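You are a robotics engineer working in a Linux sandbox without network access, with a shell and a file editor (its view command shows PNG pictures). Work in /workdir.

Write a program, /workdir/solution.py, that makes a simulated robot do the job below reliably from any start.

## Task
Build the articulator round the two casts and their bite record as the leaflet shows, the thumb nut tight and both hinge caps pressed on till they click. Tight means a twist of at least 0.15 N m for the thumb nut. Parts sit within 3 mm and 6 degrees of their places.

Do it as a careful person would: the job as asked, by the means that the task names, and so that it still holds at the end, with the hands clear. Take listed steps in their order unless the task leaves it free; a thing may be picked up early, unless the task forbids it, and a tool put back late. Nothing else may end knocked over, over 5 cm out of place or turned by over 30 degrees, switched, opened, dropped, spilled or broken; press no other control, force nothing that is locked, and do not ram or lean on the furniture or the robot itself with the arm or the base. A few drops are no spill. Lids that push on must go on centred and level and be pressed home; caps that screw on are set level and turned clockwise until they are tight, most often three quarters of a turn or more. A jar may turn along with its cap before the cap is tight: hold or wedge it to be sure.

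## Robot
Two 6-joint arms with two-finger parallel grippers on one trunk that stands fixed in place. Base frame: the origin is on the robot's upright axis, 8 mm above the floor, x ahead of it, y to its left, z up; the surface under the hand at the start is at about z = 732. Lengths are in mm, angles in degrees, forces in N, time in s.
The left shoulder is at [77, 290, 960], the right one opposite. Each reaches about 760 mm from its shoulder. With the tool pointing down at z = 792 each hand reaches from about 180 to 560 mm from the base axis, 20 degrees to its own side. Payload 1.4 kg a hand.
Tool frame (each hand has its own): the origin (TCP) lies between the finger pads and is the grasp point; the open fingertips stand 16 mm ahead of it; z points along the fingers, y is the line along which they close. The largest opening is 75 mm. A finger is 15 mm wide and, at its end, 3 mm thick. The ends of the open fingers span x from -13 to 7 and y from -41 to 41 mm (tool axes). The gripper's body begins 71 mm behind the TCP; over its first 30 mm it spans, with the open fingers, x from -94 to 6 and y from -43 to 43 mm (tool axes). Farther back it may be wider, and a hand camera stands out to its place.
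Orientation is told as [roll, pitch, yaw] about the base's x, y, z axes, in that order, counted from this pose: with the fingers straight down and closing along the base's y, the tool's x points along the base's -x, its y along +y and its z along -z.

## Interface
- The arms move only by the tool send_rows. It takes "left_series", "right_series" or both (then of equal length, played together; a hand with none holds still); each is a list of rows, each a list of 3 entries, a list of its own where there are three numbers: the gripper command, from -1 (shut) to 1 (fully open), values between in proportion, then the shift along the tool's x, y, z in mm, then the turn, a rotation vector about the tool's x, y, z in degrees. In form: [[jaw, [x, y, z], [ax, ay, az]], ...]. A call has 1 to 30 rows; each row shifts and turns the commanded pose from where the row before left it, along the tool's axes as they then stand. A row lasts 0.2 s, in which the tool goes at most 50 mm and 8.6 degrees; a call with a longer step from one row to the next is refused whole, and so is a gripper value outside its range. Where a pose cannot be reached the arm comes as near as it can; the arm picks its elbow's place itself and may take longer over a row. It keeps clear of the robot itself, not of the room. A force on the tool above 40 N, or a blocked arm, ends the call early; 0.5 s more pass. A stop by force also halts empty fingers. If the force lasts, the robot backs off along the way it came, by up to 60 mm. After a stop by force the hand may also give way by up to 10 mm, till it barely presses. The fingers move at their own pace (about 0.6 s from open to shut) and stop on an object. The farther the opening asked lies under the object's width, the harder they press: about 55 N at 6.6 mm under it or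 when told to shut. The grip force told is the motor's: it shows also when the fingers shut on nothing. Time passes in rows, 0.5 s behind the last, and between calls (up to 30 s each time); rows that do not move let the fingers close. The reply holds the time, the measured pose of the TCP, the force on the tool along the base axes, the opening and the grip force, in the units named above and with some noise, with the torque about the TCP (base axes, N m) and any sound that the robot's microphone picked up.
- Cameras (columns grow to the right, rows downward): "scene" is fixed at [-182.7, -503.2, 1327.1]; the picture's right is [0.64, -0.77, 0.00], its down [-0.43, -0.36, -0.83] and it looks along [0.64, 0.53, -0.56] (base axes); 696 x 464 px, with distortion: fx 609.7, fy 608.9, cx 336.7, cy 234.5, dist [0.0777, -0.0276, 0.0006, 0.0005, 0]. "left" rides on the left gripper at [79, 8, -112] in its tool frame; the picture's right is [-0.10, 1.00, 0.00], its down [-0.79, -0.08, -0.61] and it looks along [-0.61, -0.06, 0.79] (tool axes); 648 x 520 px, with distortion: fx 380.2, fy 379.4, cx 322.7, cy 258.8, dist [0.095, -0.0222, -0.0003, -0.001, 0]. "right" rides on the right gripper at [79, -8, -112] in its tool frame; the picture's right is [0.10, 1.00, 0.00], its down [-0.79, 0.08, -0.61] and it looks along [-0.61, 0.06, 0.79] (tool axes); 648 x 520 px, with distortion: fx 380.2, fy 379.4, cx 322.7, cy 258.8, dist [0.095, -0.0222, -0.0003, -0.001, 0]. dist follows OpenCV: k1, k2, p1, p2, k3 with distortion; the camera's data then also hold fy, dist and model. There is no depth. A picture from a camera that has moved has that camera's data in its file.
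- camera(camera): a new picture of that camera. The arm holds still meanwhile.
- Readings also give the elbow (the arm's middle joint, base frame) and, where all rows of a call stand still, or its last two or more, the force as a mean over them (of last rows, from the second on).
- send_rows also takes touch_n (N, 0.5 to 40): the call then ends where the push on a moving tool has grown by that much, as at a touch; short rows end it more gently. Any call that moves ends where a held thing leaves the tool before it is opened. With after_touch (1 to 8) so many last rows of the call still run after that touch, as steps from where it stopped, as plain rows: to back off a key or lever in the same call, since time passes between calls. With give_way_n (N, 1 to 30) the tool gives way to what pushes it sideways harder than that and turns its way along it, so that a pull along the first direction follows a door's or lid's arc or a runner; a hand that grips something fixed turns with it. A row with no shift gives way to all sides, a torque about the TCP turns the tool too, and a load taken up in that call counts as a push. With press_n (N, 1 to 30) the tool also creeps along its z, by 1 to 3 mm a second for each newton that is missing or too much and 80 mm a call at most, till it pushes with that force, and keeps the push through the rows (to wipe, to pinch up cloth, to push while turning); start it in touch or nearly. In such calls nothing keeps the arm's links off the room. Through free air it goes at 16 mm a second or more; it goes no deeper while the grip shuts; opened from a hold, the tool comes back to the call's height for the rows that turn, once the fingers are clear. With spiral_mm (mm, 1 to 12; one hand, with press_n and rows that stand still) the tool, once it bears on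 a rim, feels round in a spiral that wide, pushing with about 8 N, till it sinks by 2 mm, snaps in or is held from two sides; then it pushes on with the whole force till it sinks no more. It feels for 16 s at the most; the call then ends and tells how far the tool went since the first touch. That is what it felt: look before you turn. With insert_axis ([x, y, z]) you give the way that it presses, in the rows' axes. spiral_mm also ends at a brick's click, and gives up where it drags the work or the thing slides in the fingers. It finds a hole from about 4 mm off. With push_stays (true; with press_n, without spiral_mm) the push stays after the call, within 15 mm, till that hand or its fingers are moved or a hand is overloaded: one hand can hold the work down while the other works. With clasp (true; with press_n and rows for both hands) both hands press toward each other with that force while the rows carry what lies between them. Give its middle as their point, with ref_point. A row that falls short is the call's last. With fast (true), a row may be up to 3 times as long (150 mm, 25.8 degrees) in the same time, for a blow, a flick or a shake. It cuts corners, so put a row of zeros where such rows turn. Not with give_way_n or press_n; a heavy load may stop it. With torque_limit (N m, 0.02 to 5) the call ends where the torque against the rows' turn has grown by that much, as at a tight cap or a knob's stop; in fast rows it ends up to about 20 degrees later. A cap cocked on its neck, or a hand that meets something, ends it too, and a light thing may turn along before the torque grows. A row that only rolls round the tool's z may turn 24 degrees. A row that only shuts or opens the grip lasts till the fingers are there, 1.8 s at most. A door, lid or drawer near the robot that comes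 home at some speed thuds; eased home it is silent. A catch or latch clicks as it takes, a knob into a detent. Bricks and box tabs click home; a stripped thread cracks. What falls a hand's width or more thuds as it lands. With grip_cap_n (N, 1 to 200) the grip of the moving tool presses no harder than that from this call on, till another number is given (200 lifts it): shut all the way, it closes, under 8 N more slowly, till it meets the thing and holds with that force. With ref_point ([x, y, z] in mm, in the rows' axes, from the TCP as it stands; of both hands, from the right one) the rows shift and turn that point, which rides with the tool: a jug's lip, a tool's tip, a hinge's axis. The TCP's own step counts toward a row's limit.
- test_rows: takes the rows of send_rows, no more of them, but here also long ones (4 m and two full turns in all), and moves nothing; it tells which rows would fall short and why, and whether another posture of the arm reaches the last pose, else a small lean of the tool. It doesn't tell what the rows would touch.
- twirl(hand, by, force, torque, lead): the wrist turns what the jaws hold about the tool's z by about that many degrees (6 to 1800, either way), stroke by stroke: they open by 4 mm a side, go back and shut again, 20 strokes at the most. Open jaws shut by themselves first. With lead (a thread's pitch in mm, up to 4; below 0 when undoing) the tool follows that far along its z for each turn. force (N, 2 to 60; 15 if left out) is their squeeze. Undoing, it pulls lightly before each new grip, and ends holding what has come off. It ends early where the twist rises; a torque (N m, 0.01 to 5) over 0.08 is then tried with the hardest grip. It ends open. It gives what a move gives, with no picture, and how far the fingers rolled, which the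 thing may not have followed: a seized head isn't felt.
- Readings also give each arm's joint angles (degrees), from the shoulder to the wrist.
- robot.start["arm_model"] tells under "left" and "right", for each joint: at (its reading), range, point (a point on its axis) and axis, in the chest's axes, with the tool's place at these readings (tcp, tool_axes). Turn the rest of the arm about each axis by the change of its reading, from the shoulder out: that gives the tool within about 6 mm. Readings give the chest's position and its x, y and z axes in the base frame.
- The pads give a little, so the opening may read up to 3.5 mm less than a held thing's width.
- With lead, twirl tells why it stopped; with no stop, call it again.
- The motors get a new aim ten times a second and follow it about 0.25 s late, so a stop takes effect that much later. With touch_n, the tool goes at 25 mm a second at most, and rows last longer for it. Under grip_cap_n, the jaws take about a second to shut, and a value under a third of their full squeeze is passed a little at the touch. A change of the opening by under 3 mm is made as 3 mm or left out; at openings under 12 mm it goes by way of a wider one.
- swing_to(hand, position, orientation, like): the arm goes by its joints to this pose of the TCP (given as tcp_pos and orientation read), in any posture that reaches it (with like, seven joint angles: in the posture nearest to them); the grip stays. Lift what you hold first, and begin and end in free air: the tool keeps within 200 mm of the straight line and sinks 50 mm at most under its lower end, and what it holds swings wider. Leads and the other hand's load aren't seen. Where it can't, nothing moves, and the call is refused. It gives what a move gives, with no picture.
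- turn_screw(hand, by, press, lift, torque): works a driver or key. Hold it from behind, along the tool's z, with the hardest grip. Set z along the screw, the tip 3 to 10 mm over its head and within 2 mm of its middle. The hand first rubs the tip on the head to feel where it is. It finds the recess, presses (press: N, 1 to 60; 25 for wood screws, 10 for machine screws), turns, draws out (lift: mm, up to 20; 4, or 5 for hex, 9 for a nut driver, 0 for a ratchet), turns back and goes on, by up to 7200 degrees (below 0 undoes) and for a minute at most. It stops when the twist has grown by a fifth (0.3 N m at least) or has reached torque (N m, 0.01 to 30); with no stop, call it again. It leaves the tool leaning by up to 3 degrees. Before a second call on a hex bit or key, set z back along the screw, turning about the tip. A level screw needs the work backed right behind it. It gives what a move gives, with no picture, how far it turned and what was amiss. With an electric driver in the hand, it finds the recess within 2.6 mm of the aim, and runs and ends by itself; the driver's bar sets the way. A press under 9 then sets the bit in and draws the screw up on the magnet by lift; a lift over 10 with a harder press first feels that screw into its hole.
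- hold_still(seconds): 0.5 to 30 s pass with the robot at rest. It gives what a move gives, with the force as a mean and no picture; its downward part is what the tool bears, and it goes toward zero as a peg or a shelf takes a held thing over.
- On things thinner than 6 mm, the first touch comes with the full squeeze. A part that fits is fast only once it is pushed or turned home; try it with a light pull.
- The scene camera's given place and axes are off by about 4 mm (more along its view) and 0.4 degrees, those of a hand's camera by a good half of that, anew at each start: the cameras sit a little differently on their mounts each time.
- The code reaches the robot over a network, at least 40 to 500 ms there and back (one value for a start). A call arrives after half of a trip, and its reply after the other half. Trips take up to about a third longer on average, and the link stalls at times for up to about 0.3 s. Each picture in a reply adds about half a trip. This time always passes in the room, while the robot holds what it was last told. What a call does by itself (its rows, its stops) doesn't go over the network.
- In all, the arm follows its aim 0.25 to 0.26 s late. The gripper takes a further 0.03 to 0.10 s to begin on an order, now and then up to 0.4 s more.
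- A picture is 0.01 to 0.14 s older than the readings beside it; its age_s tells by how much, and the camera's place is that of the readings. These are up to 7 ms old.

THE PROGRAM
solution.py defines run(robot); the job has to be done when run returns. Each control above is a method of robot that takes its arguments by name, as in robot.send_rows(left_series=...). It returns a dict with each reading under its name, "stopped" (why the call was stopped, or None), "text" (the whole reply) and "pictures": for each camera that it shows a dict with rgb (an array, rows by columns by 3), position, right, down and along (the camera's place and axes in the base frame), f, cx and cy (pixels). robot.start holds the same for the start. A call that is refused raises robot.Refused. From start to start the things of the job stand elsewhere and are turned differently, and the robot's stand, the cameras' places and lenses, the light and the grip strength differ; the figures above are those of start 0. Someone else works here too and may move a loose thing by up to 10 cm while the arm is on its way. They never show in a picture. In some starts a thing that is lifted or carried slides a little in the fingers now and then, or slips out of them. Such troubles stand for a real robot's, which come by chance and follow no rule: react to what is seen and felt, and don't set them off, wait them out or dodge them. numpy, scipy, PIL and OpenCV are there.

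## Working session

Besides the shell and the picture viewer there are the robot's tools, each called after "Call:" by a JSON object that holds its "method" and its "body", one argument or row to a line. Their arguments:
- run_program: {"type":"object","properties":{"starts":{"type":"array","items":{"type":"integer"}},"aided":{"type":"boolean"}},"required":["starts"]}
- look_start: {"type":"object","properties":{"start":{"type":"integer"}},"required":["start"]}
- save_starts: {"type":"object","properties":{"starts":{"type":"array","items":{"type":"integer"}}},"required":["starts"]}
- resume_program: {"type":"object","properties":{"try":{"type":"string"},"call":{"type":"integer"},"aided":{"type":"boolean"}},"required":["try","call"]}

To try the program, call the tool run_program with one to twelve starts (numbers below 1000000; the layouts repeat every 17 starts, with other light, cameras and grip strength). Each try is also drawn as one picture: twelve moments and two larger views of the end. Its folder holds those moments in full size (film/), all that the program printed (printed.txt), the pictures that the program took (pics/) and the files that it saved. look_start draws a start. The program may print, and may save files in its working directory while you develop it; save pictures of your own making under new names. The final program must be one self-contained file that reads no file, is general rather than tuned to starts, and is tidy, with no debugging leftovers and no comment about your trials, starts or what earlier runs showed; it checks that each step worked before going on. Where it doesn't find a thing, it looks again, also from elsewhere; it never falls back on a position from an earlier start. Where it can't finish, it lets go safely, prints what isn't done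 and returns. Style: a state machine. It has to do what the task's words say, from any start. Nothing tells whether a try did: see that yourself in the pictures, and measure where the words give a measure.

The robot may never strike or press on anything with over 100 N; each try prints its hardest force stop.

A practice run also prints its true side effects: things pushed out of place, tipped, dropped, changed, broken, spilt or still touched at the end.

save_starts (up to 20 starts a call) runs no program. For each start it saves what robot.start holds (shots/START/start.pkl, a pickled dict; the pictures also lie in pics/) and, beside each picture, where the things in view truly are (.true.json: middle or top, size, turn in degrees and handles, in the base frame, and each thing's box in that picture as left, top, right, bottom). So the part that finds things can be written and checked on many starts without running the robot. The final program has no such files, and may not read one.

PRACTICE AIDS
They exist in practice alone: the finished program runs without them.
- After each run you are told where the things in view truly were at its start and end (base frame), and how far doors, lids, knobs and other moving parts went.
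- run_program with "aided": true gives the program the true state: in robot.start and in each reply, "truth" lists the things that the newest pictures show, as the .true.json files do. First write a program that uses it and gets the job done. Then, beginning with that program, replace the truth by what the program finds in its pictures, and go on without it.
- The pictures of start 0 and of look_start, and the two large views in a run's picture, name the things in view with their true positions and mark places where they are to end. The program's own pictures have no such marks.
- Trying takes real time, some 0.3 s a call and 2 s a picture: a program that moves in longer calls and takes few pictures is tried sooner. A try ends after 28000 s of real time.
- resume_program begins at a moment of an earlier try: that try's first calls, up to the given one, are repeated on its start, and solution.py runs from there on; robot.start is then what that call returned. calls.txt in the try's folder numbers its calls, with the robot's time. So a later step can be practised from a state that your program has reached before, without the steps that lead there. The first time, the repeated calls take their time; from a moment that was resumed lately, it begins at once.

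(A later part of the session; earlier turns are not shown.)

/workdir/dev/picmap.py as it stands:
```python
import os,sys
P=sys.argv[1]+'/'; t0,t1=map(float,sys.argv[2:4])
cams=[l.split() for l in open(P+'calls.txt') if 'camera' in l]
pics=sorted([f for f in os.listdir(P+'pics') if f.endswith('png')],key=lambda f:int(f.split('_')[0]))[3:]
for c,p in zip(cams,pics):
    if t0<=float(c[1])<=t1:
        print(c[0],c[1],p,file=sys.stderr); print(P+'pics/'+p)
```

```bash
cd /workdir && wc -l src/* && cat src/j_job.py
```

```text
   118 src/a_geometry.py
   154 src/b_shape.py
   213 src/c_parts.py
   247 src/d_view.py
    69 src/e_kinematics.py
   124 src/f_belief.py
   191 src/g_hand.py
   448 src/h_world.py
   116 src/hh_hunt.py
   415 src/i_planner.py
   701 src/j_job.py
  2796 total
# ---------------------------------------------------------------------------
# The job: each state does one thing, checks it, and names the state to follow
# ---------------------------------------------------------------------------

VIEWPOINTS = ((330, 90, 1005, 0, 15), (380, 60, 1010, 0, 28), (290, 80, 990, 0, 0), (290, 300, 990, 0, 0),
              (370, 290, 1030, 0, 27), (400, 370, 1030, 20, 20))
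SWINGS = (0, -15, 15, -28)                          # degrees by which the viewpoints are turned, survey by survey
NEAR, FAR = (150, 210), (270, 220, 170)             # mm between the fingers and what the camera looks at
PECKS = ((0, 0), (0, 0), (0.9, 0), (-0.9, 0), (0, 0.9), (0, -0.9),
         (0, 0), (1.2, 1.2), (-1.2, -1.2), (-1.2, 1.2), (1.2, -1.2))
DIP = np.array([0, 0.45, 0, 0, 0, 0])
WITH_PLAY = (LOWER_CAST, RECORD, UPPER_CAST, ARM, NUT, CAP)
WELL_SEATED, JUST_SEATED = (2.2, 4.0), (3.0, 6.0)   # mm and degrees
MOST_REPEATS, MOST_SETBACKS, MOST_VISITS = 5, 10, 60
MOST_TURNS, MOST_RETIGHTENINGS = 10, 3
BEARING_DOWN, DRAWING = 8.0, 4.0                    # N
BINDING, TIGHT = 0.17, 0.42                         # N m as read, of which about 0.1 is the joints' friction


def viewpoints(side, swing):
    return [pose((x, side * y, z), rot("z", side * (yaw + swing)) @ rot("y", -tilt) @ DOWNWARD)
            for x, y, z, yaw, tilt in VIEWPOINTS]


class Job:
    def __init__(self, robot):
        self.robot, self.world = robot, World(robot)
        self.hand = self.world.left
        self.part = self.move = self.touch = self.stroke = None
        self.retightenings = 0
        self.visits, self.setbacks, self.silent_presses = (collections.Counter() for _ in range(3))

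    def run(self):
        state, trail = self.prepare, collections.deque(maxlen=2 * MOST_REPEATS + 1)
        while state:
            trail.append((state.__name__, self.part))
            self.visits[trail[-1]] += 1
            if self.visits[trail[-1]] > MOST_VISITS:
                print(f"{state.__name__}: tried too often")
                state = self.finish
            try:
                self.listen()
                if state in (self.lift, self.bring) and trail.count(trail[-1]) > MOST_REPEATS:
                    raise Setback("it gets no further")
                state = state()
            except (Setback, self.robot.Refused) as trouble:
                print(f"{state.__name__}, {self.part.name if self.part else 'bench'}: {trouble}")
                self.setbacks[self.part] += 1
                if state in (self.approach, self.grip, self.insert):
                    self.part.mishaps[self.move.hand, self.move.grip, self.move.tilt] += 1.5
                state = self.recover if self.setbacks[self.part] <= MOST_SETBACKS + 3 else self.finish

    # What is at hand

    @property
    def due(self):
        return next((part for part in self.world.parts if not part.done), None)

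    @property
    def held(self):
        return self.part if self.part and self.part.parent is self.hand.tool else None

    @property
    def emptied(self):
        return self.held and self.hand.gap < self.move.grip.width / 3

    @property
    def target(self):
        if self.move.stopover:
            return self.move.stopover[0].placed @ self.move.stopover[1]
        return self.world.seat_of(self.part)

    @property
    def mouth(self):
        return self.mouth_of(self.move.stopover[0] if self.move.stopover else self.world.frame)

    @property
    def lead(self):
        return apply(self.part.rest, self.part.kind.lead)

    @property
    def lead_in_view(self):
        """Whether the hand's own camera sees the part's leading end, and from well above."""
        ray = unit(apply(inverse(self.hand.camera.rest), self.lead))
        return abs(ray[1]) < 0.58 * ray[2] and self.hand.camera.placed[2, :3] @ ray < -0.25

    @property
    def height(self):
        return self.height_over(self.target)

    @property
    def entering_arm(self):
        """A pin that misses its hole may not be felt to stop, as the arm gives way under it."""
        return self.part.kind is PIN and not self.move.stopover and 3 < self.mouth - self.height < 24

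    @property
    def skew(self):
        """How far the upper cast is turned against the arm."""
        return wrap(yaw_of(self.world.named["upper cast"].placed) - yaw_of(self.world.named["arm"].placed))

    @property
    def askew(self):
        return abs(self.skew) > 2.8 and self.retightenings < MOST_RETIGHTENINGS

    @property
    def disturbed(self):
        return any(part.set_on and part.absences > 1 for part in self.world.parts)

    def mouth_of(self, holder):
        return {self.world.bench: 0, self.world.stand: 25}.get(holder, self.part.kind.mouth)

    def height_over(self, place):
        return apply(self.part.placed - place, self.part.kind.lead)[2]

    def holding_at(self, height, aside=(0, 0)):
        return shifted(self.target, (*aside, height)) @ inverse(self.part.rest)

    def listen(self):
        """A cap clicks as it goes home, and pops as it comes off."""
        caps = [part for part in self.world.parts if part.kind is CAP]
        while self.hand.sounds:
            clicked = self.hand.sounds.pop(0) != "pop"
            if self.part in caps:
                self.part.fastened = clicked
                print(f"the {self.part.name} has {'clicked' if clicked else 'come off'}")
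            elif not clicked:
                for cap in caps:
                    cap.fastened = False

    def accept(self):
        part = self.part
        limits = WELL_SEATED if self.setbacks[part] < 2 else JUST_SEATED
        part.set_on = part.parent is self.world.frame and (part.fastened or part.sits(self.world.seat_of(part), limits))
        return part.set_on

    # Movements

    def travel(self, hand, joints):
        hand.synchronise()
        if not hand.is_at(joints):
            held = self.held if hand is self.hand else None
            for leg in Room(self.world, hand, [held], other_joints=hand.other.joints).way(joints, held):
                hand.follow(leg)

    def go_to(self, tool):
        self.travel(self.hand, self.hand.joints_for(tool))

    def take_over(self, hand, opening):
        self.travel(hand.other, PARKED)
        self.hand = hand
        if hand.opening != opening:
            hand.set_jaws(opening)

    def rise(self, by):
        hand, tool = self.hand, self.hand.tool.placed
        goal = withdrawn(tool, by) if hand.opening else shifted(tool, by * UP)
        hand.follow(hand.line(hand.joints, within_range(hand.joints_for(goal)), 6))

    def watch(self, complaint):
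        """Complains unless the part shows where it should be, or something stands in front of it."""
        sight = self.world.look(self.hand)
        if self.part not in (*sight.confirmed, *sight.screened) or self.emptied:
            raise Setback(complaint)
        return sight

    def look_round(self, point, distances=NEAR):
        for hand in (self.hand, self.hand.other):
            for tool in Room(self.world, hand).vantages(point, distances):
                self.take_over(hand, WIDE_OPEN)
                self.go_to(tool)
                yield self.world.look(hand)

    def look_over_work(self):
        self.world.jostle()
        for _ in self.look_round(apply(self.world.frame.placed, (9, 0, 70))):
            pass

    def look_from_aside(self):
        """Only the free hand's camera shows well how the held part lies along the other camera's line of sight."""
        other, lead, sights = self.hand.other, apply(self.part.placed, self.part.kind.lead), []
        self.world.belief.loosen(self.part, self.part.possible(in_fingers(self.part.rest, CREEPING)), 1.0)
        with contextlib.suppress(Setback):
            for tool in Room(self.world, other, other_joints=self.hand.joints).vantages(lead, NEAR):
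                self.travel(other, other.joints_for(tool))
                sights.append(self.world.look(other))
        self.travel(other, PARKED)
        return sights

    def track_down(self, sights):
        """Where the sights seem to show the part fallen, looks closer; tells whether it is there."""
        world, part = self.world, self.part
        placed = Hunt(world, part, sights).find()
        if placed is not None:
            placed = Hunt(world, part, sights + list(self.look_round(apply(placed, part.shape.middle)))).confirm(placed)
        if placed is not None and not part.found:
            world.settle(part, placed)
        return part.found

    def touch_down(self):
        """Sets the shut fingers' tips on the part; gives the point of them that bears."""
        def tips(above):
            return touching(touch.attitude, self.part.middle + touch.spot + above * UP)

        touch, hand, tip = self.touch, self.touch.hand, fingertip(self.touch.attitude)
        self.take_over(hand, touch.opening)
        self.go_to(tips(16))
        self.watch("it is not under the fingers")
        hand.set_jaws(0, 30)
        hand.settle(tips(5), tip, slack=1.5)
        for above in (1, -1.5):
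            hand.creep(tips(above), tip, free=False)
        return tip

    def lift_off(self):
        self.hand.relax()
        self.rise(20)
        self.hand.set_jaws(self.touch.opening)

    def take_hold(self):
        """From now on the part rides with the tool; the fingers have squared and centred it."""
        part, move, tool = self.part, self.move, self.hand.tool
        missed = to_twist(inverse(tool.placed @ pose(PAD)) @ part.placed @ move.pick @ pose(PAD))
        rest = pose(PAD) @ from_twist(missed * [1, 0, 1, 0, 1, 0]) @ pose(-PAD) @ inverse(move.place)
        move.origin = part.parent, part.rest @ move.pick @ inverse(move.place)
        part.attach(tool, rest, in_fingers(rest, spread([0.6, 0.4, 0.5], [0.7, 1.5, 0.8])))

    def give_up_hold(self):
        parent = self.move.stopover[0] if self.move.stopover else self.world.frame
        self.part.attach(parent, inverse(parent.placed) @ self.part.placed, spread([0.6, 0.6, 1.0], 1.2))
        self.part.lie_flat()

    def set_down(self):
        """Lowers the held part onto whatever lies under it."""
        room, skin = Room(self.world, self.hand, [self.part]), apply(self.part.placed, self.part.shape.skin)
        drop = next((drop for drop in range(0, 400, 2) if room.distances(skin - drop * UP).min() < 1), 0)
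        self.hand.synchronise()
        self.hand.glide(shifted(self.hand.tool.placed, -drop * UP), free=False)

    def align(self, gate, aside):
        """Poises the part so that a dip of the shoulder alone takes it through the height gate."""
        def poised():
            return hand.tool_at(hand.joints_for(self.holding_at(gate, aside)) - DIP)

        hand = self.hand
        for _ in range(3):
            off = hand.missing(poised(), self.lead)
            hand.settle(poised(), self.lead, 1 if norm(off[:3]) < 6 else 3)
            if norm(off[:3]) < 6 and norm(off[3:]) < np.radians(2):
                return
            self.watch("it is not seen in the fingers")

    def lower(self, gate, aside):
        """Goes down in steps, the smallest where the part may meet something, and pushes only where it stops."""
        push, goal, lowest = 0.0, gate - 1, self.height
        while push <= self.part.kind.push and self.height > -4 and not self.part.fastened:
            self.hand.creep(self.holding_at(goal, aside), self.lead, -push * UP, free=False)
            self.listen()
            if self.entering_arm and self.world.tipping(self.hand) > 2.2:
                raise Setback("it presses the arm down")
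            push, lowest = push + 2.5 if lowest - self.height < 1 else 0, min(lowest, self.height)
            goal = self.height - (5 if self.part.kind.proud + 2 < self.height < self.mouth - 4 else 2.5)
        self.hand.relax()
        self.world.jostle()

    def centre(self, watched, offset=np.eye(4)):
        """Eases what the fingers hold, with more force where it sticks, till the watched parts lie about their places."""
        def place(part):
            return self.world.seat_of(part) if part.kind in (NUT, CAP) else self.world.frame.placed @ offset @ part.seat

        hand, force, level = self.hand, NO_FORCE, self.hand.tool.placed[2, 3]
        for clear in (1, 1.2, 2, 2.5, 3, 3):
            shifts, turns, _ = zip(*(part.misfit(place(part)) for part in watched))
            shift, middle = np.mean(shifts, 0), np.mean([part.middle for part in watched], 0)
            if norm(shift[:2]) < 1 and abs(turns[0]) < min(2, 100 / watched[0].shape.radius):
                break
            lift = np.clip(clear - shift[2], min(level - hand.tool.placed[2, 3], 0), 2)
            goal = pose(middle - shift * [1, 1, 0] + lift * UP, rot("z", -turns[0])) @ pose(-middle) @ hand.tool.placed
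            hand.creep(goal, PAD, force, free=False)
            if not self.held:
                force = np.clip(force + hand.missing(goal, PAD)[:3] * [0.7, 0.7, 0], -5, 5)
                hand.relax()
            self.world.jostle(0.3)
            self.world.look(hand)

    # States: finding and fetching

    def prepare(self):
        for hand in self.world.hands:
            self.travel(hand, PARKED)
            for opening in (WIDE_OPEN / 2, WIDE_OPEN):
                hand.set_jaws(opening)
                self.world.study_fingers(hand)
        return self.survey

    def survey(self):
        """Both hands look over the bench; only a good fit of the frame shows that a hand's errors have been learnt."""
        def look_from(hand, tools):
            for tool in tools:
                self.take_over(hand, WIDE_OPEN)
                self.go_to(tool)
                best[hand] = max(best[hand], world.look(hand).confirmed.get(world.frame, 0))

        world, tried, best = self.world, self.visits["survey", None], collections.Counter()
        for hand in world.hands:
            look_from(hand, viewpoints(SIDE[hand.name], SWINGS[(tried - 1) % len(SWINGS)]))
        if world.site is None:
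            print("the frame is nowhere to be seen")
            return self.start_afresh if tried < 2 * len(SWINGS) else self.finish
        for hand in world.hands:
            if best[hand] < SURE_FIT:
                look_from(hand, Room(world, hand).vantages(world.frame.middle, FAR))
        world.site = world.frame.placed
        return self.start_afresh if min(best.values()) < SURE_FIT and tried < 3 else self.choose

    def start_afresh(self):
        self.world = World(self.robot)
        self.hand, reply = self.world.left, self.robot.hold_still(seconds=0.5)
        for hand in self.world.hands:
            hand.take(reply)
        return self.prepare

    def choose(self):
        """A part that is missing is sought at once, and again when its turn has come."""
< truncated lines 336-397 >
...nverse(part.parent.placed) @ drawn
        part.unsettle()
        self.lift_off()
        self.watch("it did not follow the fingers")
        return self.choose

    def approach(self):
        part, move = self.part, self.move
        self.take_over(move.hand, move.grip.opening)
        planned = part.placed
        self.go_to(withdrawn(planned @ move.pick, hover(part.shape, planned, planned @ move.pick)))
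        self.watch("it is no longer there")
        change = to_twist(inverse(planned @ move.pick) @ part.placed @ move.pick)
        return self.choose if norm(change[:3]) > 6 or norm(change[3:]) > np.radians(8) else self.grip

    def grip(self):
        part, move, hand = self.part, self.move, self.hand
        clear = hover(part.shape, part.placed, part.placed @ move.pick)
        hand.settle(withdrawn(part.placed @ move.pick, clear - 2), slack=4)
        hand.glide(withdrawn(part.placed @ move.pick, 5), 6)
        self.watch("it is not between the fingers")
        if norm(hand.missing(part.placed @ move.pick, PAD)[[0, 1, 5]] * [1, 1, 30]) > 12:
            raise Setback("it has moved")
        hand.settle(part.placed @ move.pick, slack=1.2)
        if norm(hand.missing(part.placed @ move.pick, PAD)[:3]) > 4:
            raise Setback("the fingers do not get round it")
        hand.set_jaws(0, part.kind.squeeze)
        if not -5 < hand.gap - move.grip.width < 4:
            raise Setback(f"the fingers closed to {hand.gap} mm")
        self.take_hold()
        return self.lift

    def lift(self):
        holder, rest = self.move.origin
        self.rise(np.clip(self.mouth_of(holder) + 25 - self.height_over(holder.placed @ rest), 10, 120))
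        self.watch("it did not come up with the fingers")
        return self.carry if self.height_over(holder.placed @ rest) > self.mouth_of(holder) + 12 else self.lift

    def carry(self):
        part, move = self.part, self.move
        slide = to_twist(pose(-PAD) @ part.rest @ move.place @ pose(PAD))
        if norm(slide * [1, 1, 1, 40, 40, 40]) > 5:
            if Room(self.world, self.hand, [part]).cost(self.holding_at(0), self.mouth + 15, move.grip.opening) > 14:
                return self.turn_back
        return self.bring

    def turn_back(self):
        """The part is put down to be gripped anew."""
        self.move.stopover = Planner(self.world, self.part).resting_place(self.move)
        return self.bring

    def bring(self):
        self.go_to(self.holding_at(self.mouth + 15))
        assured = self.watch("it is not seen in the fingers").shows_articulator or self.move.stopover
        if not assured and not any(sight.shows_articulator for sight in self.look_from_aside()):
            self.world.frame.found = False
            raise Setback("the frame is not where it was")
        goal = self.holding_at(self.mouth + 15)
        near = norm(self.hand.missing(goal, self.lead) * [1, 1, 1, 80, 80, 80]) < 12
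        return self.insert if near or self.hand.is_at(self.hand.joints_for(goal)) else self.carry

    # States: fitting

    def insert(self):
        gate = self.mouth
        for tried, aside in enumerate(PECKS):
            if (tried or not self.lead_in_view) and not any(aside):
                self.look_from_aside()
            self.align(gate, aside)
            self.lower(gate, aside)
            self.watch("it is not seen in the fingers")
            if self.height < self.part.kind.proud:
                return self.release if self.move.stopover or self.part.fastened else self.true_up
            gate = min(self.height, self.mouth)
        raise Setback("it does not go in")

    def true_up(self):
        """A part that has play is centred, and set down again if that has lifted it."""
        seated = self.height
        if self.part.kind in WITH_PLAY:
            self.centre([self.part])
        if self.height > seated + 3:
            self.lower(self.height, (0, 0))
            if self.height > self.part.kind.proud:
                raise Setback("it does not go back down")
        return self.release

    def release(self):
        self.give_up_hold()
        self.hand.set_jaws(self.move.grip.opening)
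        self.rise(hover(self.part.shape, self.part.placed, self.hand.tool.placed))
        return self.verify

    def verify(self):
        part = self.part
        self.world.jostle(0.5)
        if part in self.world.look(self.hand).confirmed and (self.move.stopover or self.accept()):
            return self.choose
        self.world.belief.loosen(part, part.possible(PLAY), 1.0)
        if not sum(part in sight.confirmed for sight in itertools.islice(self.look_round(part.middle), 2)):
            raise Setback("it is not where it was put")
        if not (self.move.stopover or self.accept()):
            raise Setback("it does not sit right")
        return self.choose

    # States: fastening

    def reach_nut(self):
        self.stroke = stroke = Planner(self.world, self.part).stroke()
        self.take_over(stroke.hand, stroke.opening)
        self.go_to(stroke.tool(self.part.middle + 24 * UP, stroke.halfway))
        self.watch("it is not on the stud")
        self.hand.glide(stroke.tool(self.part.middle + 4 * UP, stroke.halfway))
        return self.grip_nut

    def grip_nut(self):
        nut, hand, stroke = self.part, self.hand, self.stroke
        yaw = stroke.halfway if nut.fastened else stroke.first - 2 * STROKE_STEP
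        hand.follow(stroke.arc(nut.middle + 2 * UP, yaw))
        self.world.jostle()
        self.world.belief.loosen(nut, spread([0, 0, 0.6], 0), 1.0)
        self.watch("it is not on the stud")
        hand.settle(stroke.tool(nut.middle + 1.0 * UP, yaw), slack=2)
        hand.set_jaws(0, nut.kind.squeeze / (2 if nut.fastened else 1))
        if not -4 < hand.gap - nut.kind.grips[0].width < 4:
            raise Setback(f"the fingers closed to {hand.gap} mm")
        if not nut.fastened:
            return self.straighten_cast
        return self.slacken if self.askew else self.centre_arm

    def straighten_cast(self):
        """As long as nothing bears down on it, the upper cast turns along with the nut."""
        stroke = self.stroke
        middle = stroke.middle
        for lift in (1, 2, 3):
            self.world.jostle(0.5)
            self.world.look(self.hand)
            if -0.5 < self.skew < 3:
                break
            self.hand.follow(stroke.arc(middle + lift * UP, stroke.yaw + 1.3 * (1.5 - self.skew)), free=False)
        return self.tighten

    def tighten(self):
        """Turns on step by step, reading the twist, till the stroke ends or the nut stands against the full twist."""
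        nut, hand, stroke = self.part, self.hand, self.stroke
        path = np.array([hand.joints] + stroke.drawn_arc(self.world.place_of(nut)))
        ways = np.tanh((path[np.minimum(np.arange(len(path)) + 8, len(path) - 1)] - np.roll(path, 1, 0)) / 0.02)
        at, twist, wary, firm = 0, 0.0, 0, 0
        hand.lean([hand.joints], BEARING_DOWN)
        while at < len(path) - 1 and not nut.fastened:
            steps = (8, 16, 24) if not wary else (4,) if twist < TIGHT else (1,)
            stops = np.unique(np.minimum(at + np.array(steps), len(path) - 1))
            hand.squeeze = 60 if wary else nut.kind.squeeze
            hand.lean(path[stops] + hand.friction_at(path[at]) * ways[stops], BEARING_DOWN, twist=max(twist - 0.1, 0))
            at, twist = stops[-1], hand.reading("torque")[2]
            wary = 4 if twist > BINDING else max(wary - 1, 0)
            firm = firm + (3 if twist > TIGHT else 1) if twist > TIGHT - 0.07 else 0
            nut.fastened = firm >= 6
        hand.relax()
        if not nut.fastened:
            return self.open_nut
        print(f"the {nut.name} stands against a twist of {twist:.2f} N m")
        return self.centre_arm

    def open_nut(self):
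        self.hand.set_jaws(self.stroke.opening)
        self.stroke.turned += max(self.stroke.first - self.stroke.yaw, 90)
        if self.stroke.turned > MOST_TURNS * 360 and not self.part.fastened:
            self.part.set_on = False
            raise Setback("it does not get tight")
        return self.grip_nut

    def slacken(self):
        """Undoes the nut just enough for the upper cast to come free of the arm."""
        stroke = self.stroke
        self.part.fastened = False
        self.retightenings += 1
        self.hand.squeeze = 60
        self.hand.follow(stroke.arc(stroke.middle + 0.5 * UP, stroke.yaw + 36), free=False)
        self.world.jostle()
        return self.straighten_cast

    def centre_arm(self):
        """The tight nut is a handle for the arm and the upper cast, whose teeth can also push the bite record back."""
        record, *top = (self.world.named[name] for name in ("bite record", "arm", "upper cast"))
        self.world.jostle(0.5)
        self.world.look(self.hand)
        if self.askew:
            return self.open_nut
        for overshoot in (1.5, 2.3, 3.1):
            stray = max(apply(record.rest - record.seat, [(0, 0, 0), (-22, 0, 0)])[:, :2], key=norm)
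            if norm(stray) > 1.6:
                x, y = -overshoot * unit(stray)
                self.centre(top, upright(x, 1.15 * y, 0, -y))
        self.centre(top, upright(0, 0, 0, -self.skew / 6))
        self.hand.set_jaws(self.stroke.opening)
        self.rise(24)
        self.world.jostle()
        self.watch("it is not on the stud")
        return self.choose

    def press(self):
        """Presses the cap with the shut fingers' tips, harder and harder till it clicks."""
        self.touch = min(Planner(self.world, self.part).touches(np.zeros(3)), key=lambda touch: touch.cost, default=None)
        if not self.touch:
            raise Setback("neither hand gets at it")
        tip = self.touch_down()
        for force in range(6, 36, 4):
            self.hand.lean([self.hand.joints], force, tip)
            self.listen()
            if self.part.fastened:
                break
        self.lift_off()
        return self.check_cap

    def check_cap(self):
        """A cap that gives no click when pressed again, but stands no higher than its seat, has clicked unheard."""
        cap = self.part
        self.world.jostle(0.5)
        self.world.belief.loosen(cap, spread([0, 0, 1.5], 0), 1.0)
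        self.watch("it is not on its post")
        self.silent_presses[cap] += not cap.fastened
        if not cap.fastened and self.silent_presses[cap] % 2 == 0:
            cap.fastened = cap.set_on = cap.misfit(self.world.seat_of(cap))[0][2] < 1.3
        if not cap.fastened:
            raise Setback("it did not click")
        return self.choose

    def inspect(self):
        world = self.world
        self.look_over_work()
        if self.disturbed:
            return self.take_stock
        movable = [part for part in world.parts if part.kind in (RECORD, UPPER_CAST, ARM, NUT, CAP, PIN)]
        if self.visits["inspect", None] > 3 or all(part.sits(world.place_of(part), WELL_SEATED) for part in movable):
            return self.finish
        self.part = world.named["thumb nut"]
        return self.reach_nut

    # States: setbacks and the end

    def recover(self):
        part, hand, world = self.part, self.hand, self.world
        hand.synchronise()
        if self.held and not self.emptied:
            self.rise(np.clip(self.mouth + 15 - self.height, 10, 100))
            world.belief.loosen(part, part.possible(SLID), 1.0)
            world.look(hand)
            if not self.emptied:
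                return self.carry if self.setbacks[part] % 2 and world.frame.found else self.turn_back
        if self.held:
            part.attach(world.bench, inverse(world.bench.placed) @ part.placed, ANYWHERE)
            part.found, part.fallen = False, True
        if hand.opening == 0:
            hand.set_jaws(hand.gap + SPARE_OPENING)
        self.rise(30)
        return self.look_again if self.setbacks[part] <= MOST_SETBACKS else self.finish

    def look_again(self):
        """A part that does not show where it should be has been moved; after more than one setback it may have toppled."""
        part = self.part
        if part in self.world.parts and part.parent:
            suspect = part.loose and self.setbacks[part] > 1
            part.unsettle()
            scores = (sight.confirmed.get(part, 0) for sight in self.look_round(part.middle))
            if not (part.found and any(score > (SURE_FIT if suspect else GOOD_FIT) for score in scores)):
                part.found = part.set_on = part.fastened = False
                part.fallen |= suspect
        return self.choose

    def take_stock(self):
        """Parts that have been knocked off their seats are fitted anew, unless the nut holds them together."""
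        self.look_over_work()
        gone = [part for part in self.world.parts if part.set_on and part.absences > 3]
        screwed = any(part.kind is NUT and part.fastened for part in gone)
        for part in self.world.parts:
            part.absences = 0
        for part in gone:
            print(f"the {part.name} has been knocked off its seat")
            part.found = part.set_on = part.fastened = False
            part.fallen = True
        return self.finish if screwed else self.choose

    def search(self):
        """Looks round where the thing last was, and from there on all over the bench."""
        world, sought = self.world, self.part
        last = np.r_[(sought if sought.parent else world.frame).middle[:2], world.bench.placed[2, 3]]
        spots = apply(world.site, list(itertools.product((-110, 60, 230), range(-420, 421, 168), [0])))
        for spot in (last, *spots[np.argsort(norm(spots - last))]):
            sights = list(itertools.takewhile(lambda _: not sought.found, self.look_round(spot, FAR)))
            if sought.found or (sought.parent and sought is not world.frame and self.track_down(sights)):
                return self.choose
        print(f"the {sought.name} is nowhere to be seen")
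        return self.choose if self.visits["search", sought] < 3 else self.finish

    def finish(self):
        with contextlib.suppress(Setback, self.robot.Refused):
            if self.held:
                self.set_down()
        for hand in (self.hand, self.hand.other):
            try:
                if hand.opening == 0:
                    hand.set_jaws(hand.gap + SPARE_OPENING)
                self.travel(hand, PARKED)
            except (Setback, self.robot.Refused) as trouble:
                print(f"the {hand.name} hand is not clear: {trouble}")
        for part in self.world.parts:
            if not part.set_on:
                print(f"not done: the {part.name} is not fitted")
            elif not part.done:
                print(f"not done: the {part.name} is not fastened")
            elif not part.sits(self.world.place_of(part), JUST_SEATED):
                print(f"not done: the {part.name} sits off its place")


def run(robot):
    Job(robot).run()
```

```bash
cd /workdir
sed -n 334,400p src/j_job.py; cat src/g_hand.py; tail -150 runs/064_start7001/calls.txt | cut -c1-220 | head -5; wc -l runs/064_start7001/calls.txt; grep -n -i "click\|left the tool" runs/064_start7001/calls.txt | cut -c1-300
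```

```text
            return self.look_ahead
        return self.reach_nut if self.part.kind is NUT else self.press

    def look_ahead(self):
        """A loose part that the growing articulator would wall in is put aside beforehand."""
        world = self.world
        for i, part in enumerate(world.parts):
            if part.found and part.parent is world.bench and part is not self.part:
                later = Planner(world, part, to_come=world.parts[:i])
                if cheapest(later.picks) > 12:
                    picks = Planner(world, part).picks
                    self.move = cheapest(picks) < cheapest(later.picks) - 6 and later.next_move(picks)
                    if self.move:
                        self.part = part
                        return self.approach
        return self.plan

    def plan(self):
        self.move = Planner(self.world, self.part).next_move()
        return self.approach if self.move else self.make_room

    def make_room(self):
        """No grasp serves: the part is drawn to where one does. For the top-heavy table, that is the last resort."""
        self.touch = Planner(self.world, self.part).drag()
        wary = self.part.kind is INCISAL_TABLE and self.visits["make_room", self.part] <= 3
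        return self.draw if self.touch and not wary else self.clear_away

    def clear_away(self):
        """A part that is in the way is put aside."""
        world, part = self.world, self.part
        loose = [other for other in world.parts if other.found and not other.set_on and other is not part]
        nearest = sorted(loose, key=lambda other: norm(other.middle - part.middle))[:3]
        for others in (others for count in (1, 2, 3) for others in itertools.combinations(nearest, count)):
            without = Planner(world, part, others)
            if without.picks or (not self.touch and without.drag()):
                planner = Planner(world, others[0])
                self.move = planner.picks and planner.next_move(planner.picks)
                if self.move:
                    self.part = others[0]
                    return self.approach
        if not self.touch:
            raise Setback("no grasp takes it to its seat")
        return self.draw

    def draw(self):
        part, tip = self.part, self.touch_down()
        hand, start = self.hand, self.hand.tool.placed
        hand.lean([hand.joints], DRAWING, tip)
        goal = hand.joints_for(shifted(hand.tool.placed, self.touch.shift))
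        hand.follow(hand.line(hand.joints, goal, 4), -DRAWING * UP, tip, free=False)
        drawn = shifted(part.placed, apply(hand.tool.placed - start, tip) * [1, 1, 0])
        part.rest = inverse(part.parent.placed) @ drawn
        part.unsettle()
        self.lift_off()
        self.watch("it did not follow the fingers")
        return self.choose

    def approach(self):
        part, move = self.part, self.move
        self.take_over(move.hand, move.grip.opening)
        planned = part.placed
        self.go_to(withdrawn(planned @ move.pick, hover(part.shape, planned, planned @ move.pick)))
        self.watch("it is no longer there")
        change = to_twist(inverse(planned @ move.pick) @ part.placed @ move.pick)
        return self.choose if norm(change[:3]) > 6 or norm(change[3:]) > np.radians(8) else self.grip

    def grip(self):
# ---------------------------------------------------------------------------
# Moving a soft arm exactly: commands lead the joints by their friction and load
# ---------------------------------------------------------------------------

class Setback(Exception):
    """A step did not work."""


CAMERA_MOUNT = {"left": from_twist([80.49, 7.14, -111.49, -0.4973, -0.54676, 1.60152]),
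                "right": from_twist([79.49, -6.96, -111.98, -0.53443, -0.48377, 1.41511])}
STIFFNESS = np.radians([80, 80, 80, 10, 10, 10])              # N m per degree
FRICTION = np.array([0.3, 0.45, 0.2, 0.55, 0.6, 0.6])         # degrees that a moving joint trails
FRICTION_BY_WEIGHT = np.array([0, 1.0, 0.52, 0.3, 0, 0])      # and more, the more weight it bears
SMALLEST_STEP = np.array([0.25, 0.17, 0.6, 0.14, 0.15, 0.5])  # degrees; smaller steps are lost in stick and slip
NO_FORCE = np.zeros(3)


class Hand:
    def __init__(self, robot, belief, name):
        self.robot, self.name = robot, name
        self.reply = robot.start
        self.linkage = Linkage(belief, name, self.read_joints())
        self.tool = Node(belief, self.linkage, np.eye(4), spread(0.5, 0.1))
        self.camera = Node(belief, self.tool, CAMERA_MOUNT[name], spread(2.5, 0.25))
        self.told_mount = inverse(self.read_pose()) @ View(robot.start["pictures"][name]).told
        self.command, self.load, self.roughness = self.joints, np.zeros(6), np.ones(6)
        self.opening, self.squeeze = WIDE_OPEN, 30.0
        self.in_step, self.sounds = False, []
        self.other = None

    def reading(self, what):
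        return np.array(self.reply[f"{self.name}_{what}"], float)

    def read_pose(self):
        turn = Rotation.from_euler("xyz", self.reading("orientation"), degrees=True)
        return pose(self.reading("tcp_pos"), turn.as_matrix() @ DOWNWARD)

    def read_joints(self):
        """The joint angles, with the rounding of their readings taken out by way of the pose's."""
        joints, told = np.delete(self.reading("joint angles"), 2), self.read_pose()
        points, axes, tool = chain(self.name, joints)
        slopes = np.c_[np.radians(np.cross(axes, tool[:3, 3] - points)), axes, np.eye(6)].T
        misses = np.r_[told[:3, 3] - tool[:3, 3], np.degrees(to_twist(told @ inverse(tool))[3:]), np.zeros(6)]
        return joints + np.linalg.lstsq(slopes, misses, rcond=None)[0]

    @property
    def joints(self):
        return self.linkage.joints

    @property
    def gap(self):
        return float(self.reading("finger_gap"))

    @property
    def blocked(self):
        return norm(self.reading("ft_force")) > 12

    def is_at(self, joints):
        return np.abs(joints - self.joints).max() <= 1

    def joints_for(self, tool):
        return self.linkage.joints_for(tool @ inverse(self.tool.rest))

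    def tool_at(self, joints):
        return self.linkage.tool_at(joints) @ self.tool.rest

    def friction_at(self, joints):
        return self.roughness * (FRICTION + FRICTION_BY_WEIGHT * np.abs(levers(joints)))

    def take(self, reply):
        self.reply = reply
        self.sounds += re.findall("snap|click|pop", str(reply.get("heard")))
        self.linkage.follow(self.read_joints())

    def picture(self):
        view = View(self.robot.camera(camera=self.name)["pictures"][self.name])
        self.linkage.follow(backward(self.name, view.told @ inverse(self.told_mount)))
        return view

    def synchronise(self):
        """Makes the commanded pose a known one; rows only tell steps from it."""
        if self.in_step:
            return
        here = self.read_pose()
        try:
            self.take(self.robot.swing_to(hand=self.name, position=self.reading("tcp_pos").tolist(),
                                          orientation=self.reading("orientation").tolist()))
            self.in_step = True
        except self.robot.Refused:
            return
        self.command = backward(self.name, here)

    def rows_to(self, command):
        for count in itertools.count(1):
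            poses = [forward(self.name, joints) for joints in np.linspace(self.command, command, count + 1)]
            steps = np.array([to_twist(inverse(a) @ b) for a, b in zip(poses, poses[1:])])
            if norm(steps[:, :3]).max() < 48 and norm(steps[:, 3:]).max() < np.radians(8.4):
                self.command, jaw = command, 2 * self.opening / WIDE_OPEN - 1
                return [[jaw, step[:3].tolist(), np.degrees(step[3:]).tolist()] for step in steps]

    def send(self, commands):
        rows = [row for command in commands for row in self.rows_to(command)]
        for first in range(0, len(rows), 30):
            series = {f"{self.name}_series": rows[first:first + 30]}
            self.take(self.robot.send_rows(**series, grip_cap_n=self.squeeze))
            reasons = [f"{key}: {text}" for key, text in self.reply.items()
                       if text and (key.startswith("stopped") or "out of reach" in key)]
            if reasons:
                self.command, self.in_step = self.joints, False
                raise Setback(reasons[0])

    def follow(self, path, force=NO_FORCE, point=PAD, free=True):
        """Goes through these joint angles and comes to rest, all the while pushing with the force at a point of the tool."""
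        before, path = self.joints, np.vstack([self.joints, path, *[path[-1]] * 3])
        way, friction = np.tanh(np.diff(path[:-3], axis=0) / 0.02), self.friction_at(path[-1])
        lead = friction * np.vstack([0.8 * way[0], way, way[-1], way[-1], 0.4 * way[-1]])
        if force.any():
            lead += [self.lead_for(joints, point, force) for joints in path]
        self.send(path + self.load + lead)
        if free and not self.blocked:
            steady = np.abs(way[-3:].mean(0)) > 0.95
            short = np.clip(path[-1] - self.joints, -1, 1) * steady * np.where(np.abs(path[-1] - before) > 1.5, 1, 0.6)
            self.load = np.clip(self.load + 0.55 * short, -2.5, 2.5)
            self.roughness = np.clip(self.roughness + 0.15 * short * way[-1] / friction, 0.7, 1.6)

    def line(self, start, goal, pace):
        """Joint angles along a straight way between two sets of them, pace mm apart."""
        a, b = self.tool_at(start), self.tool_at(goal)
        count = int(max(norm(b[:3, 3] - a[:3, 3]), 4 * np.abs(goal - start).max()) / pace) + 1
        swung = np.linspace(start, goal, count + 1)[1:]
        straight = np.array([self.joints_for(pose(position, self.tool_at(joints)[:3, :3]))
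                             for joints, position in zip(swung, np.linspace(a[:3, 3], b[:3, 3], count + 1)[1:])])
        return straight if min(map(leeway, straight)) > -1 else swung

    def glide(self, goal, pace=8.0, free=True):
        joints = self.joints_for(goal)
        if leeway(joints) < -4:
            raise Setback("the arm does not reach there")
        self.follow(self.line(self.joints, joints, pace), free=free)

    def missing(self, goal, point):
        """The shift of a point of the tool, and the turn, that would bring the tool to the goal."""
        here = self.tool.placed
        return np.r_[apply(goal, point) - apply(here, point), to_twist(goal @ inverse(here))[3:]]

    def lead_for(self, joints, point, force, twist=0.0):
        """The lead of the joints for a force at a point of the tool and a twist about the upright."""
        torques = joint_torques(self.name, joints, force, apply(forward(self.name, joints), point))
        return (torques + twist * chain(self.name, joints)[1][:, 2]) / STIFFNESS

    def step_to(self, goal, point, slack=1.0):
        """The joints' step to a goal near by; where the elbow or the trunk joint would jump, the wrist makes up for it."""
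        twists = self.linkage.twists(self.joints)
        twists[:3] += np.cross(twists[3:].T, apply(self.tool.placed, point)).T
        weights, missing, moving = np.array([1, 1, 0.6, 30, 30, 50]), self.missing(goal, point), np.ones(6, bool)
        for joint in (2, 0, 0):
            step = np.linalg.lstsq(weights[:, None] * twists * moving, weights * missing, rcond=1e-6)[0]
            moving[joint] = abs(step[joint]) > SMALLEST_STEP[joint]
        moving &= np.abs(step) > SMALLEST_STEP * [1, slack, 1, slack, slack, slack]
        return moving * (step + np.sign(step) * JOINT_PLAY + self.linkage.play)

    def creep(self, goal, point, force=NO_FORCE, free=True):
        path = np.linspace(self.joints, self.joints + self.step_to(goal, point), 3)[1:]
        self.follow(path, force, point, free)

    def settle(self, goal, point=PAD, slack=1.0):
        for _ in range(6):
            step = self.step_to(goal, point, slack)
            if not step.any():
                return
            if np.abs(step).max() > 3:
                self.glide(goal)
            else:
                self.creep(goal, point)
            if self.blocked:
                self.relax()
                raise Setback("the hand has met something")

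    def lean(self, path, push, point=PAD, twist=0.0):
        """Aims at these joint angles in turn, pushing down at a point of the tool and twisting clockwise."""
        commands = [joints + self.load + self.lead_for(joints, point, -push * UP, -twist) for joints in path]
        self.send(commands if len(commands) > 1 else [(self.command + commands[0]) / 2, commands[0]])

    def relax(self):
        self.lean([self.joints], 0.0)

    def set_jaws(self, opening, squeeze=None):
        self.opening, self.squeeze = float(np.clip(opening, 0, WIDE_OPEN)), squeeze or self.squeeze
        self.send([self.command] * (3 if opening else 7))


684 1304.7 s camera
685 1311.0 s send_rows
686 1315.4 s send_rows
687 1315.4 s camera
688 1321.1 s send_rows
833 runs/064_start7001/calls.txt
```

View /workdir/runs/064_start7001/film.png

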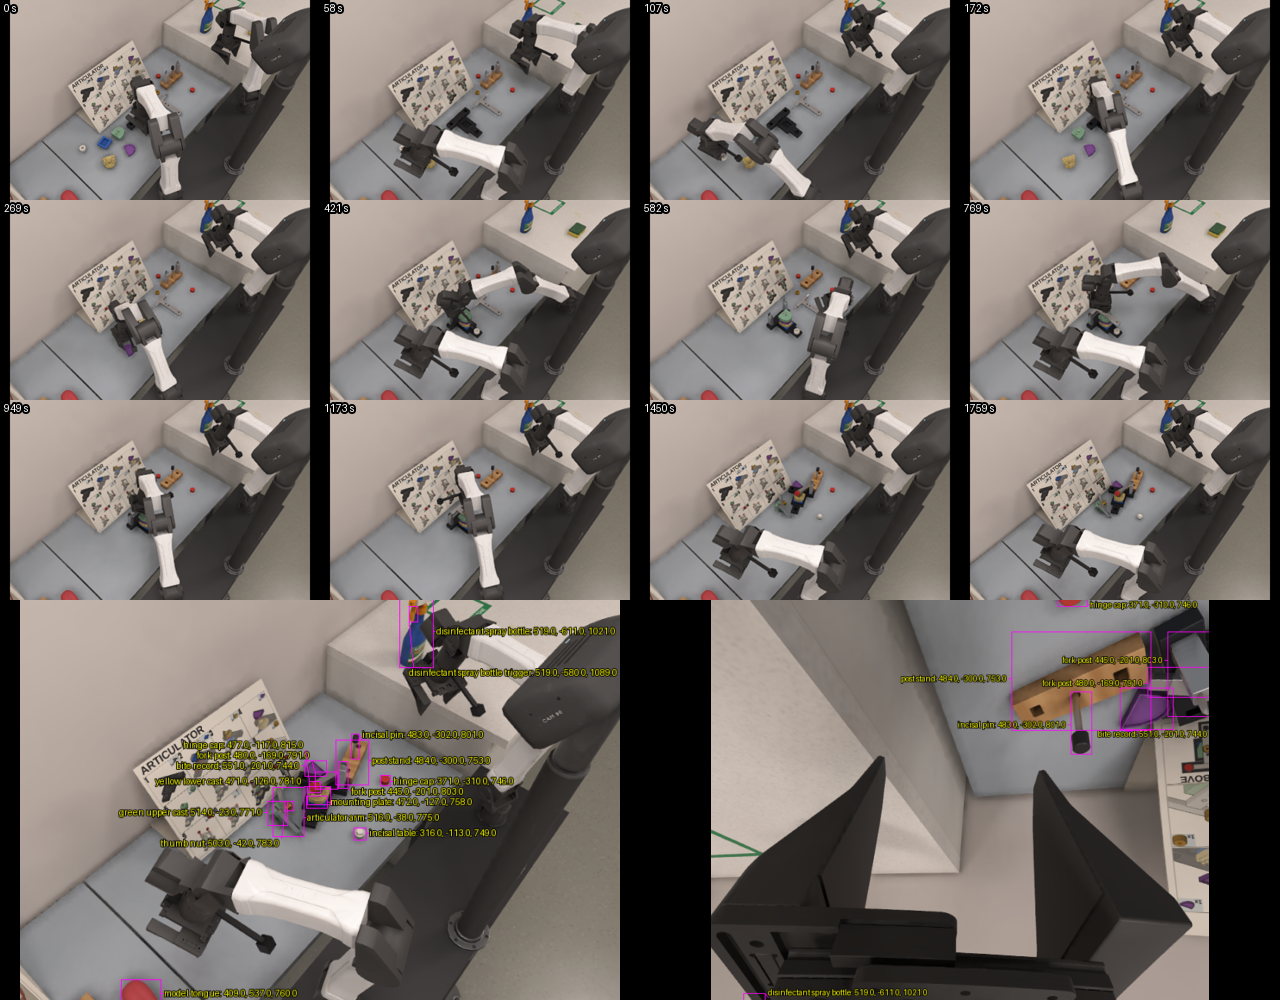

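```bash
cd /workdir && python3 dev/picmap.py runs/064_start7001 1200 1440; sed -n 630,745p runs/064_start7001/calls.txt | awk '{printf "%s:%s:%s  ", $1,$2,$4} END {print ""}'
```

```text
runs/064_start7001/pics/704_right.png
runs/064_start7001/pics/706_right.png
runs/064_start7001/pics/713_right.png
runs/064_start7001/pics/715_right.png
runs/064_start7001/pics/717_right.png
runs/064_start7001/pics/720_right.png
runs/064_start7001/pics/724_right.png
runs/064_start7001/pics/732_right.png
runs/064_start7001/pics/734_right.png
runs/064_start7001/pics/738_left.png
runs/064_start7001/pics/740_left.png
runs/064_start7001/pics/742_left.png
runs/064_start7001/pics/745_left.png
runs/064_start7001/pics/748_right.png
runs/064_start7001/pics/750_right.png
runs/064_start7001/pics/752_right.png
runs/064_start7001/pics/754_right.png
runs/064_start7001/pics/757_left.png
runs/064_start7001/pics/759_left.png
runs/064_start7001/pics/761_left.png
runs/064_start7001/pics/763_left.png
runs/064_start7001/pics/766_right.png
runs/064_start7001/pics/770_right.png
runs/064_start7001/pics/772_right.png
runs/064_start7001/pics/774_right.png
runs/064_start7001/pics/777_left.png
runs/064_start7001/pics/779_left.png
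runs/064_start7001/pics/781_left.png
runs/064_start7001/pics/784_right.png
runs/064_start7001/pics/786_right.png
630:1179.1:send_rows  631:1180.2:send_rows  632:1184.7:send_rows  633:1187.5:send_rows  634:1187.5:camera  635:1189.7:send_rows  636:1192.1:send_rows  637:1192.2:camera  638:1194.2:send_rows  639:1197.1:send_rows  640:1199.5:send_rows  641:1199.6:camera  642:1203.9:send_rows  643:1208.7:send_rows  644:1212.2:send_rows  645:1212.3:camera  646:1215.6:send_rows  647:1215.7:camera  648:1218.7:send_rows  649:1220.4:send_rows  650:1222.2:send_rows  651:1224.1:send_rows  652:1226.1:send_rows  653:1227.9:send_rows  654:1227.9:camera  655:1230.9:send_rows  656:1231.0:camera  657:1233.8:send_rows  658:1233.8:camera  659:1236.7:send_rows  660:1236.8:camera  661:1241.6:send_rows  662:1246.2:send_rows  663:1249.7:send_rows  664:1249.8:camera  665:1253.3:send_rows  666:1257.2:send_rows  667:1257.9:swing_to  668:1259.3:send_rows  669:1261.7:send_rows  670:1263.2:send_rows  671:1267.2:send_rows  672:1267.3:camera  673:1274.0:send_rows  674:1274.0:camera  675:1281.2:send_rows  676:1282.5:send_rows  677:1286.5:send_rows  678:1286.6:camera  679:1291.8:send_rows  680:1291.9:camera  681:1299.3:send_rows  682:1299.4:camera  683:1304.6:send_rows  684:1304.7:camera  685:1311.0:send_rows  686:1315.4:send_rows  687:1315.4:camera  688:1321.1:send_rows  689:1321.1:camera  690:1329.4:send_rows  691:1329.5:camera  692:1334.1:send_rows  693:1334.2:camera  694:1338.6:send_rows  695:1342.6:send_rows  696:1342.7:camera  697:1348.0:send_rows  698:1348.0:camera  699:1355.1:send_rows  700:1355.2:camera  701:1360.2:send_rows  702:1360.2:camera  703:1367.6:send_rows  704:1371.2:send_rows  705:1371.2:camera  706:1373.8:send_rows  707:1378.4:send_rows  708:1378.5:camera  709:1389.2:send_rows  710:1389.2:camera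  711:1394.3:send_rows  712:1394.4:camera  713:1399.4:send_rows  714:1403.4:send_rows  715:1403.5:camera  716:1409.2:send_rows  717:1409.2:camera  718:1417.9:send_rows  719:1418.0:camera  720:1424.5:send_rows  721:1427.9:send_rows  722:1428.0:camera  723:1432.3:send_rows  724:1432.3:camera  725:1441.3:send_rows  726:1441.4:camera  727:1445.7:send_rows  728:1445.7:camera  729:1450.4:send_rows  730:1454.2:send_rows  731:1454.2:camera  732:1456.7:send_rows  733:1460.7:send_rows  734:1460.8:camera  735:1466.3:send_rows  736:1466.4:camera  737:1471.9:send_rows  738:1471.9:camera  739:1478.9:send_rows  740:1483.9:send_rows  741:1484.0:camera  742:1489.3:send_rows  743:1489.3:camera  744:1504.0:send_rows  745:1504.1:camera  645 1212.3 704_right.png
647 1215.7 706_right.png
654 1227.9 713_right.png
656 1231.0 715_right.png
658 1233.8 717_right.png
660 1236.8 720_right.png
664 1249.8 724_right.png
672 1267.3 732_right.png
674 1274.0 734_right.png
678 1286.6 738_left.png
680 1291.9 740_left.png
682 1299.4 742_left.png
684 1304.7 745_left.png
687 1315.4 748_right.png
689 1321.1 750_right.png
691 1329.5 752_right.png
693 1334.2 754_right.png
696 1342.7 757_left.png
698 1348.0 759_left.png
700 1355.2 761_left.png
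702 1360.2 763_left.png
705 1371.2 766_right.png
708 1378.5 770_right.png
710 1389.2 772_right.png
712 1394.4 774_right.png
715 1403.5 777_left.png
717 1409.2 779_left.png
719 1418.0 781_left.png
722 1428.0 784_right.png
724 1432.3 786_right.png
```

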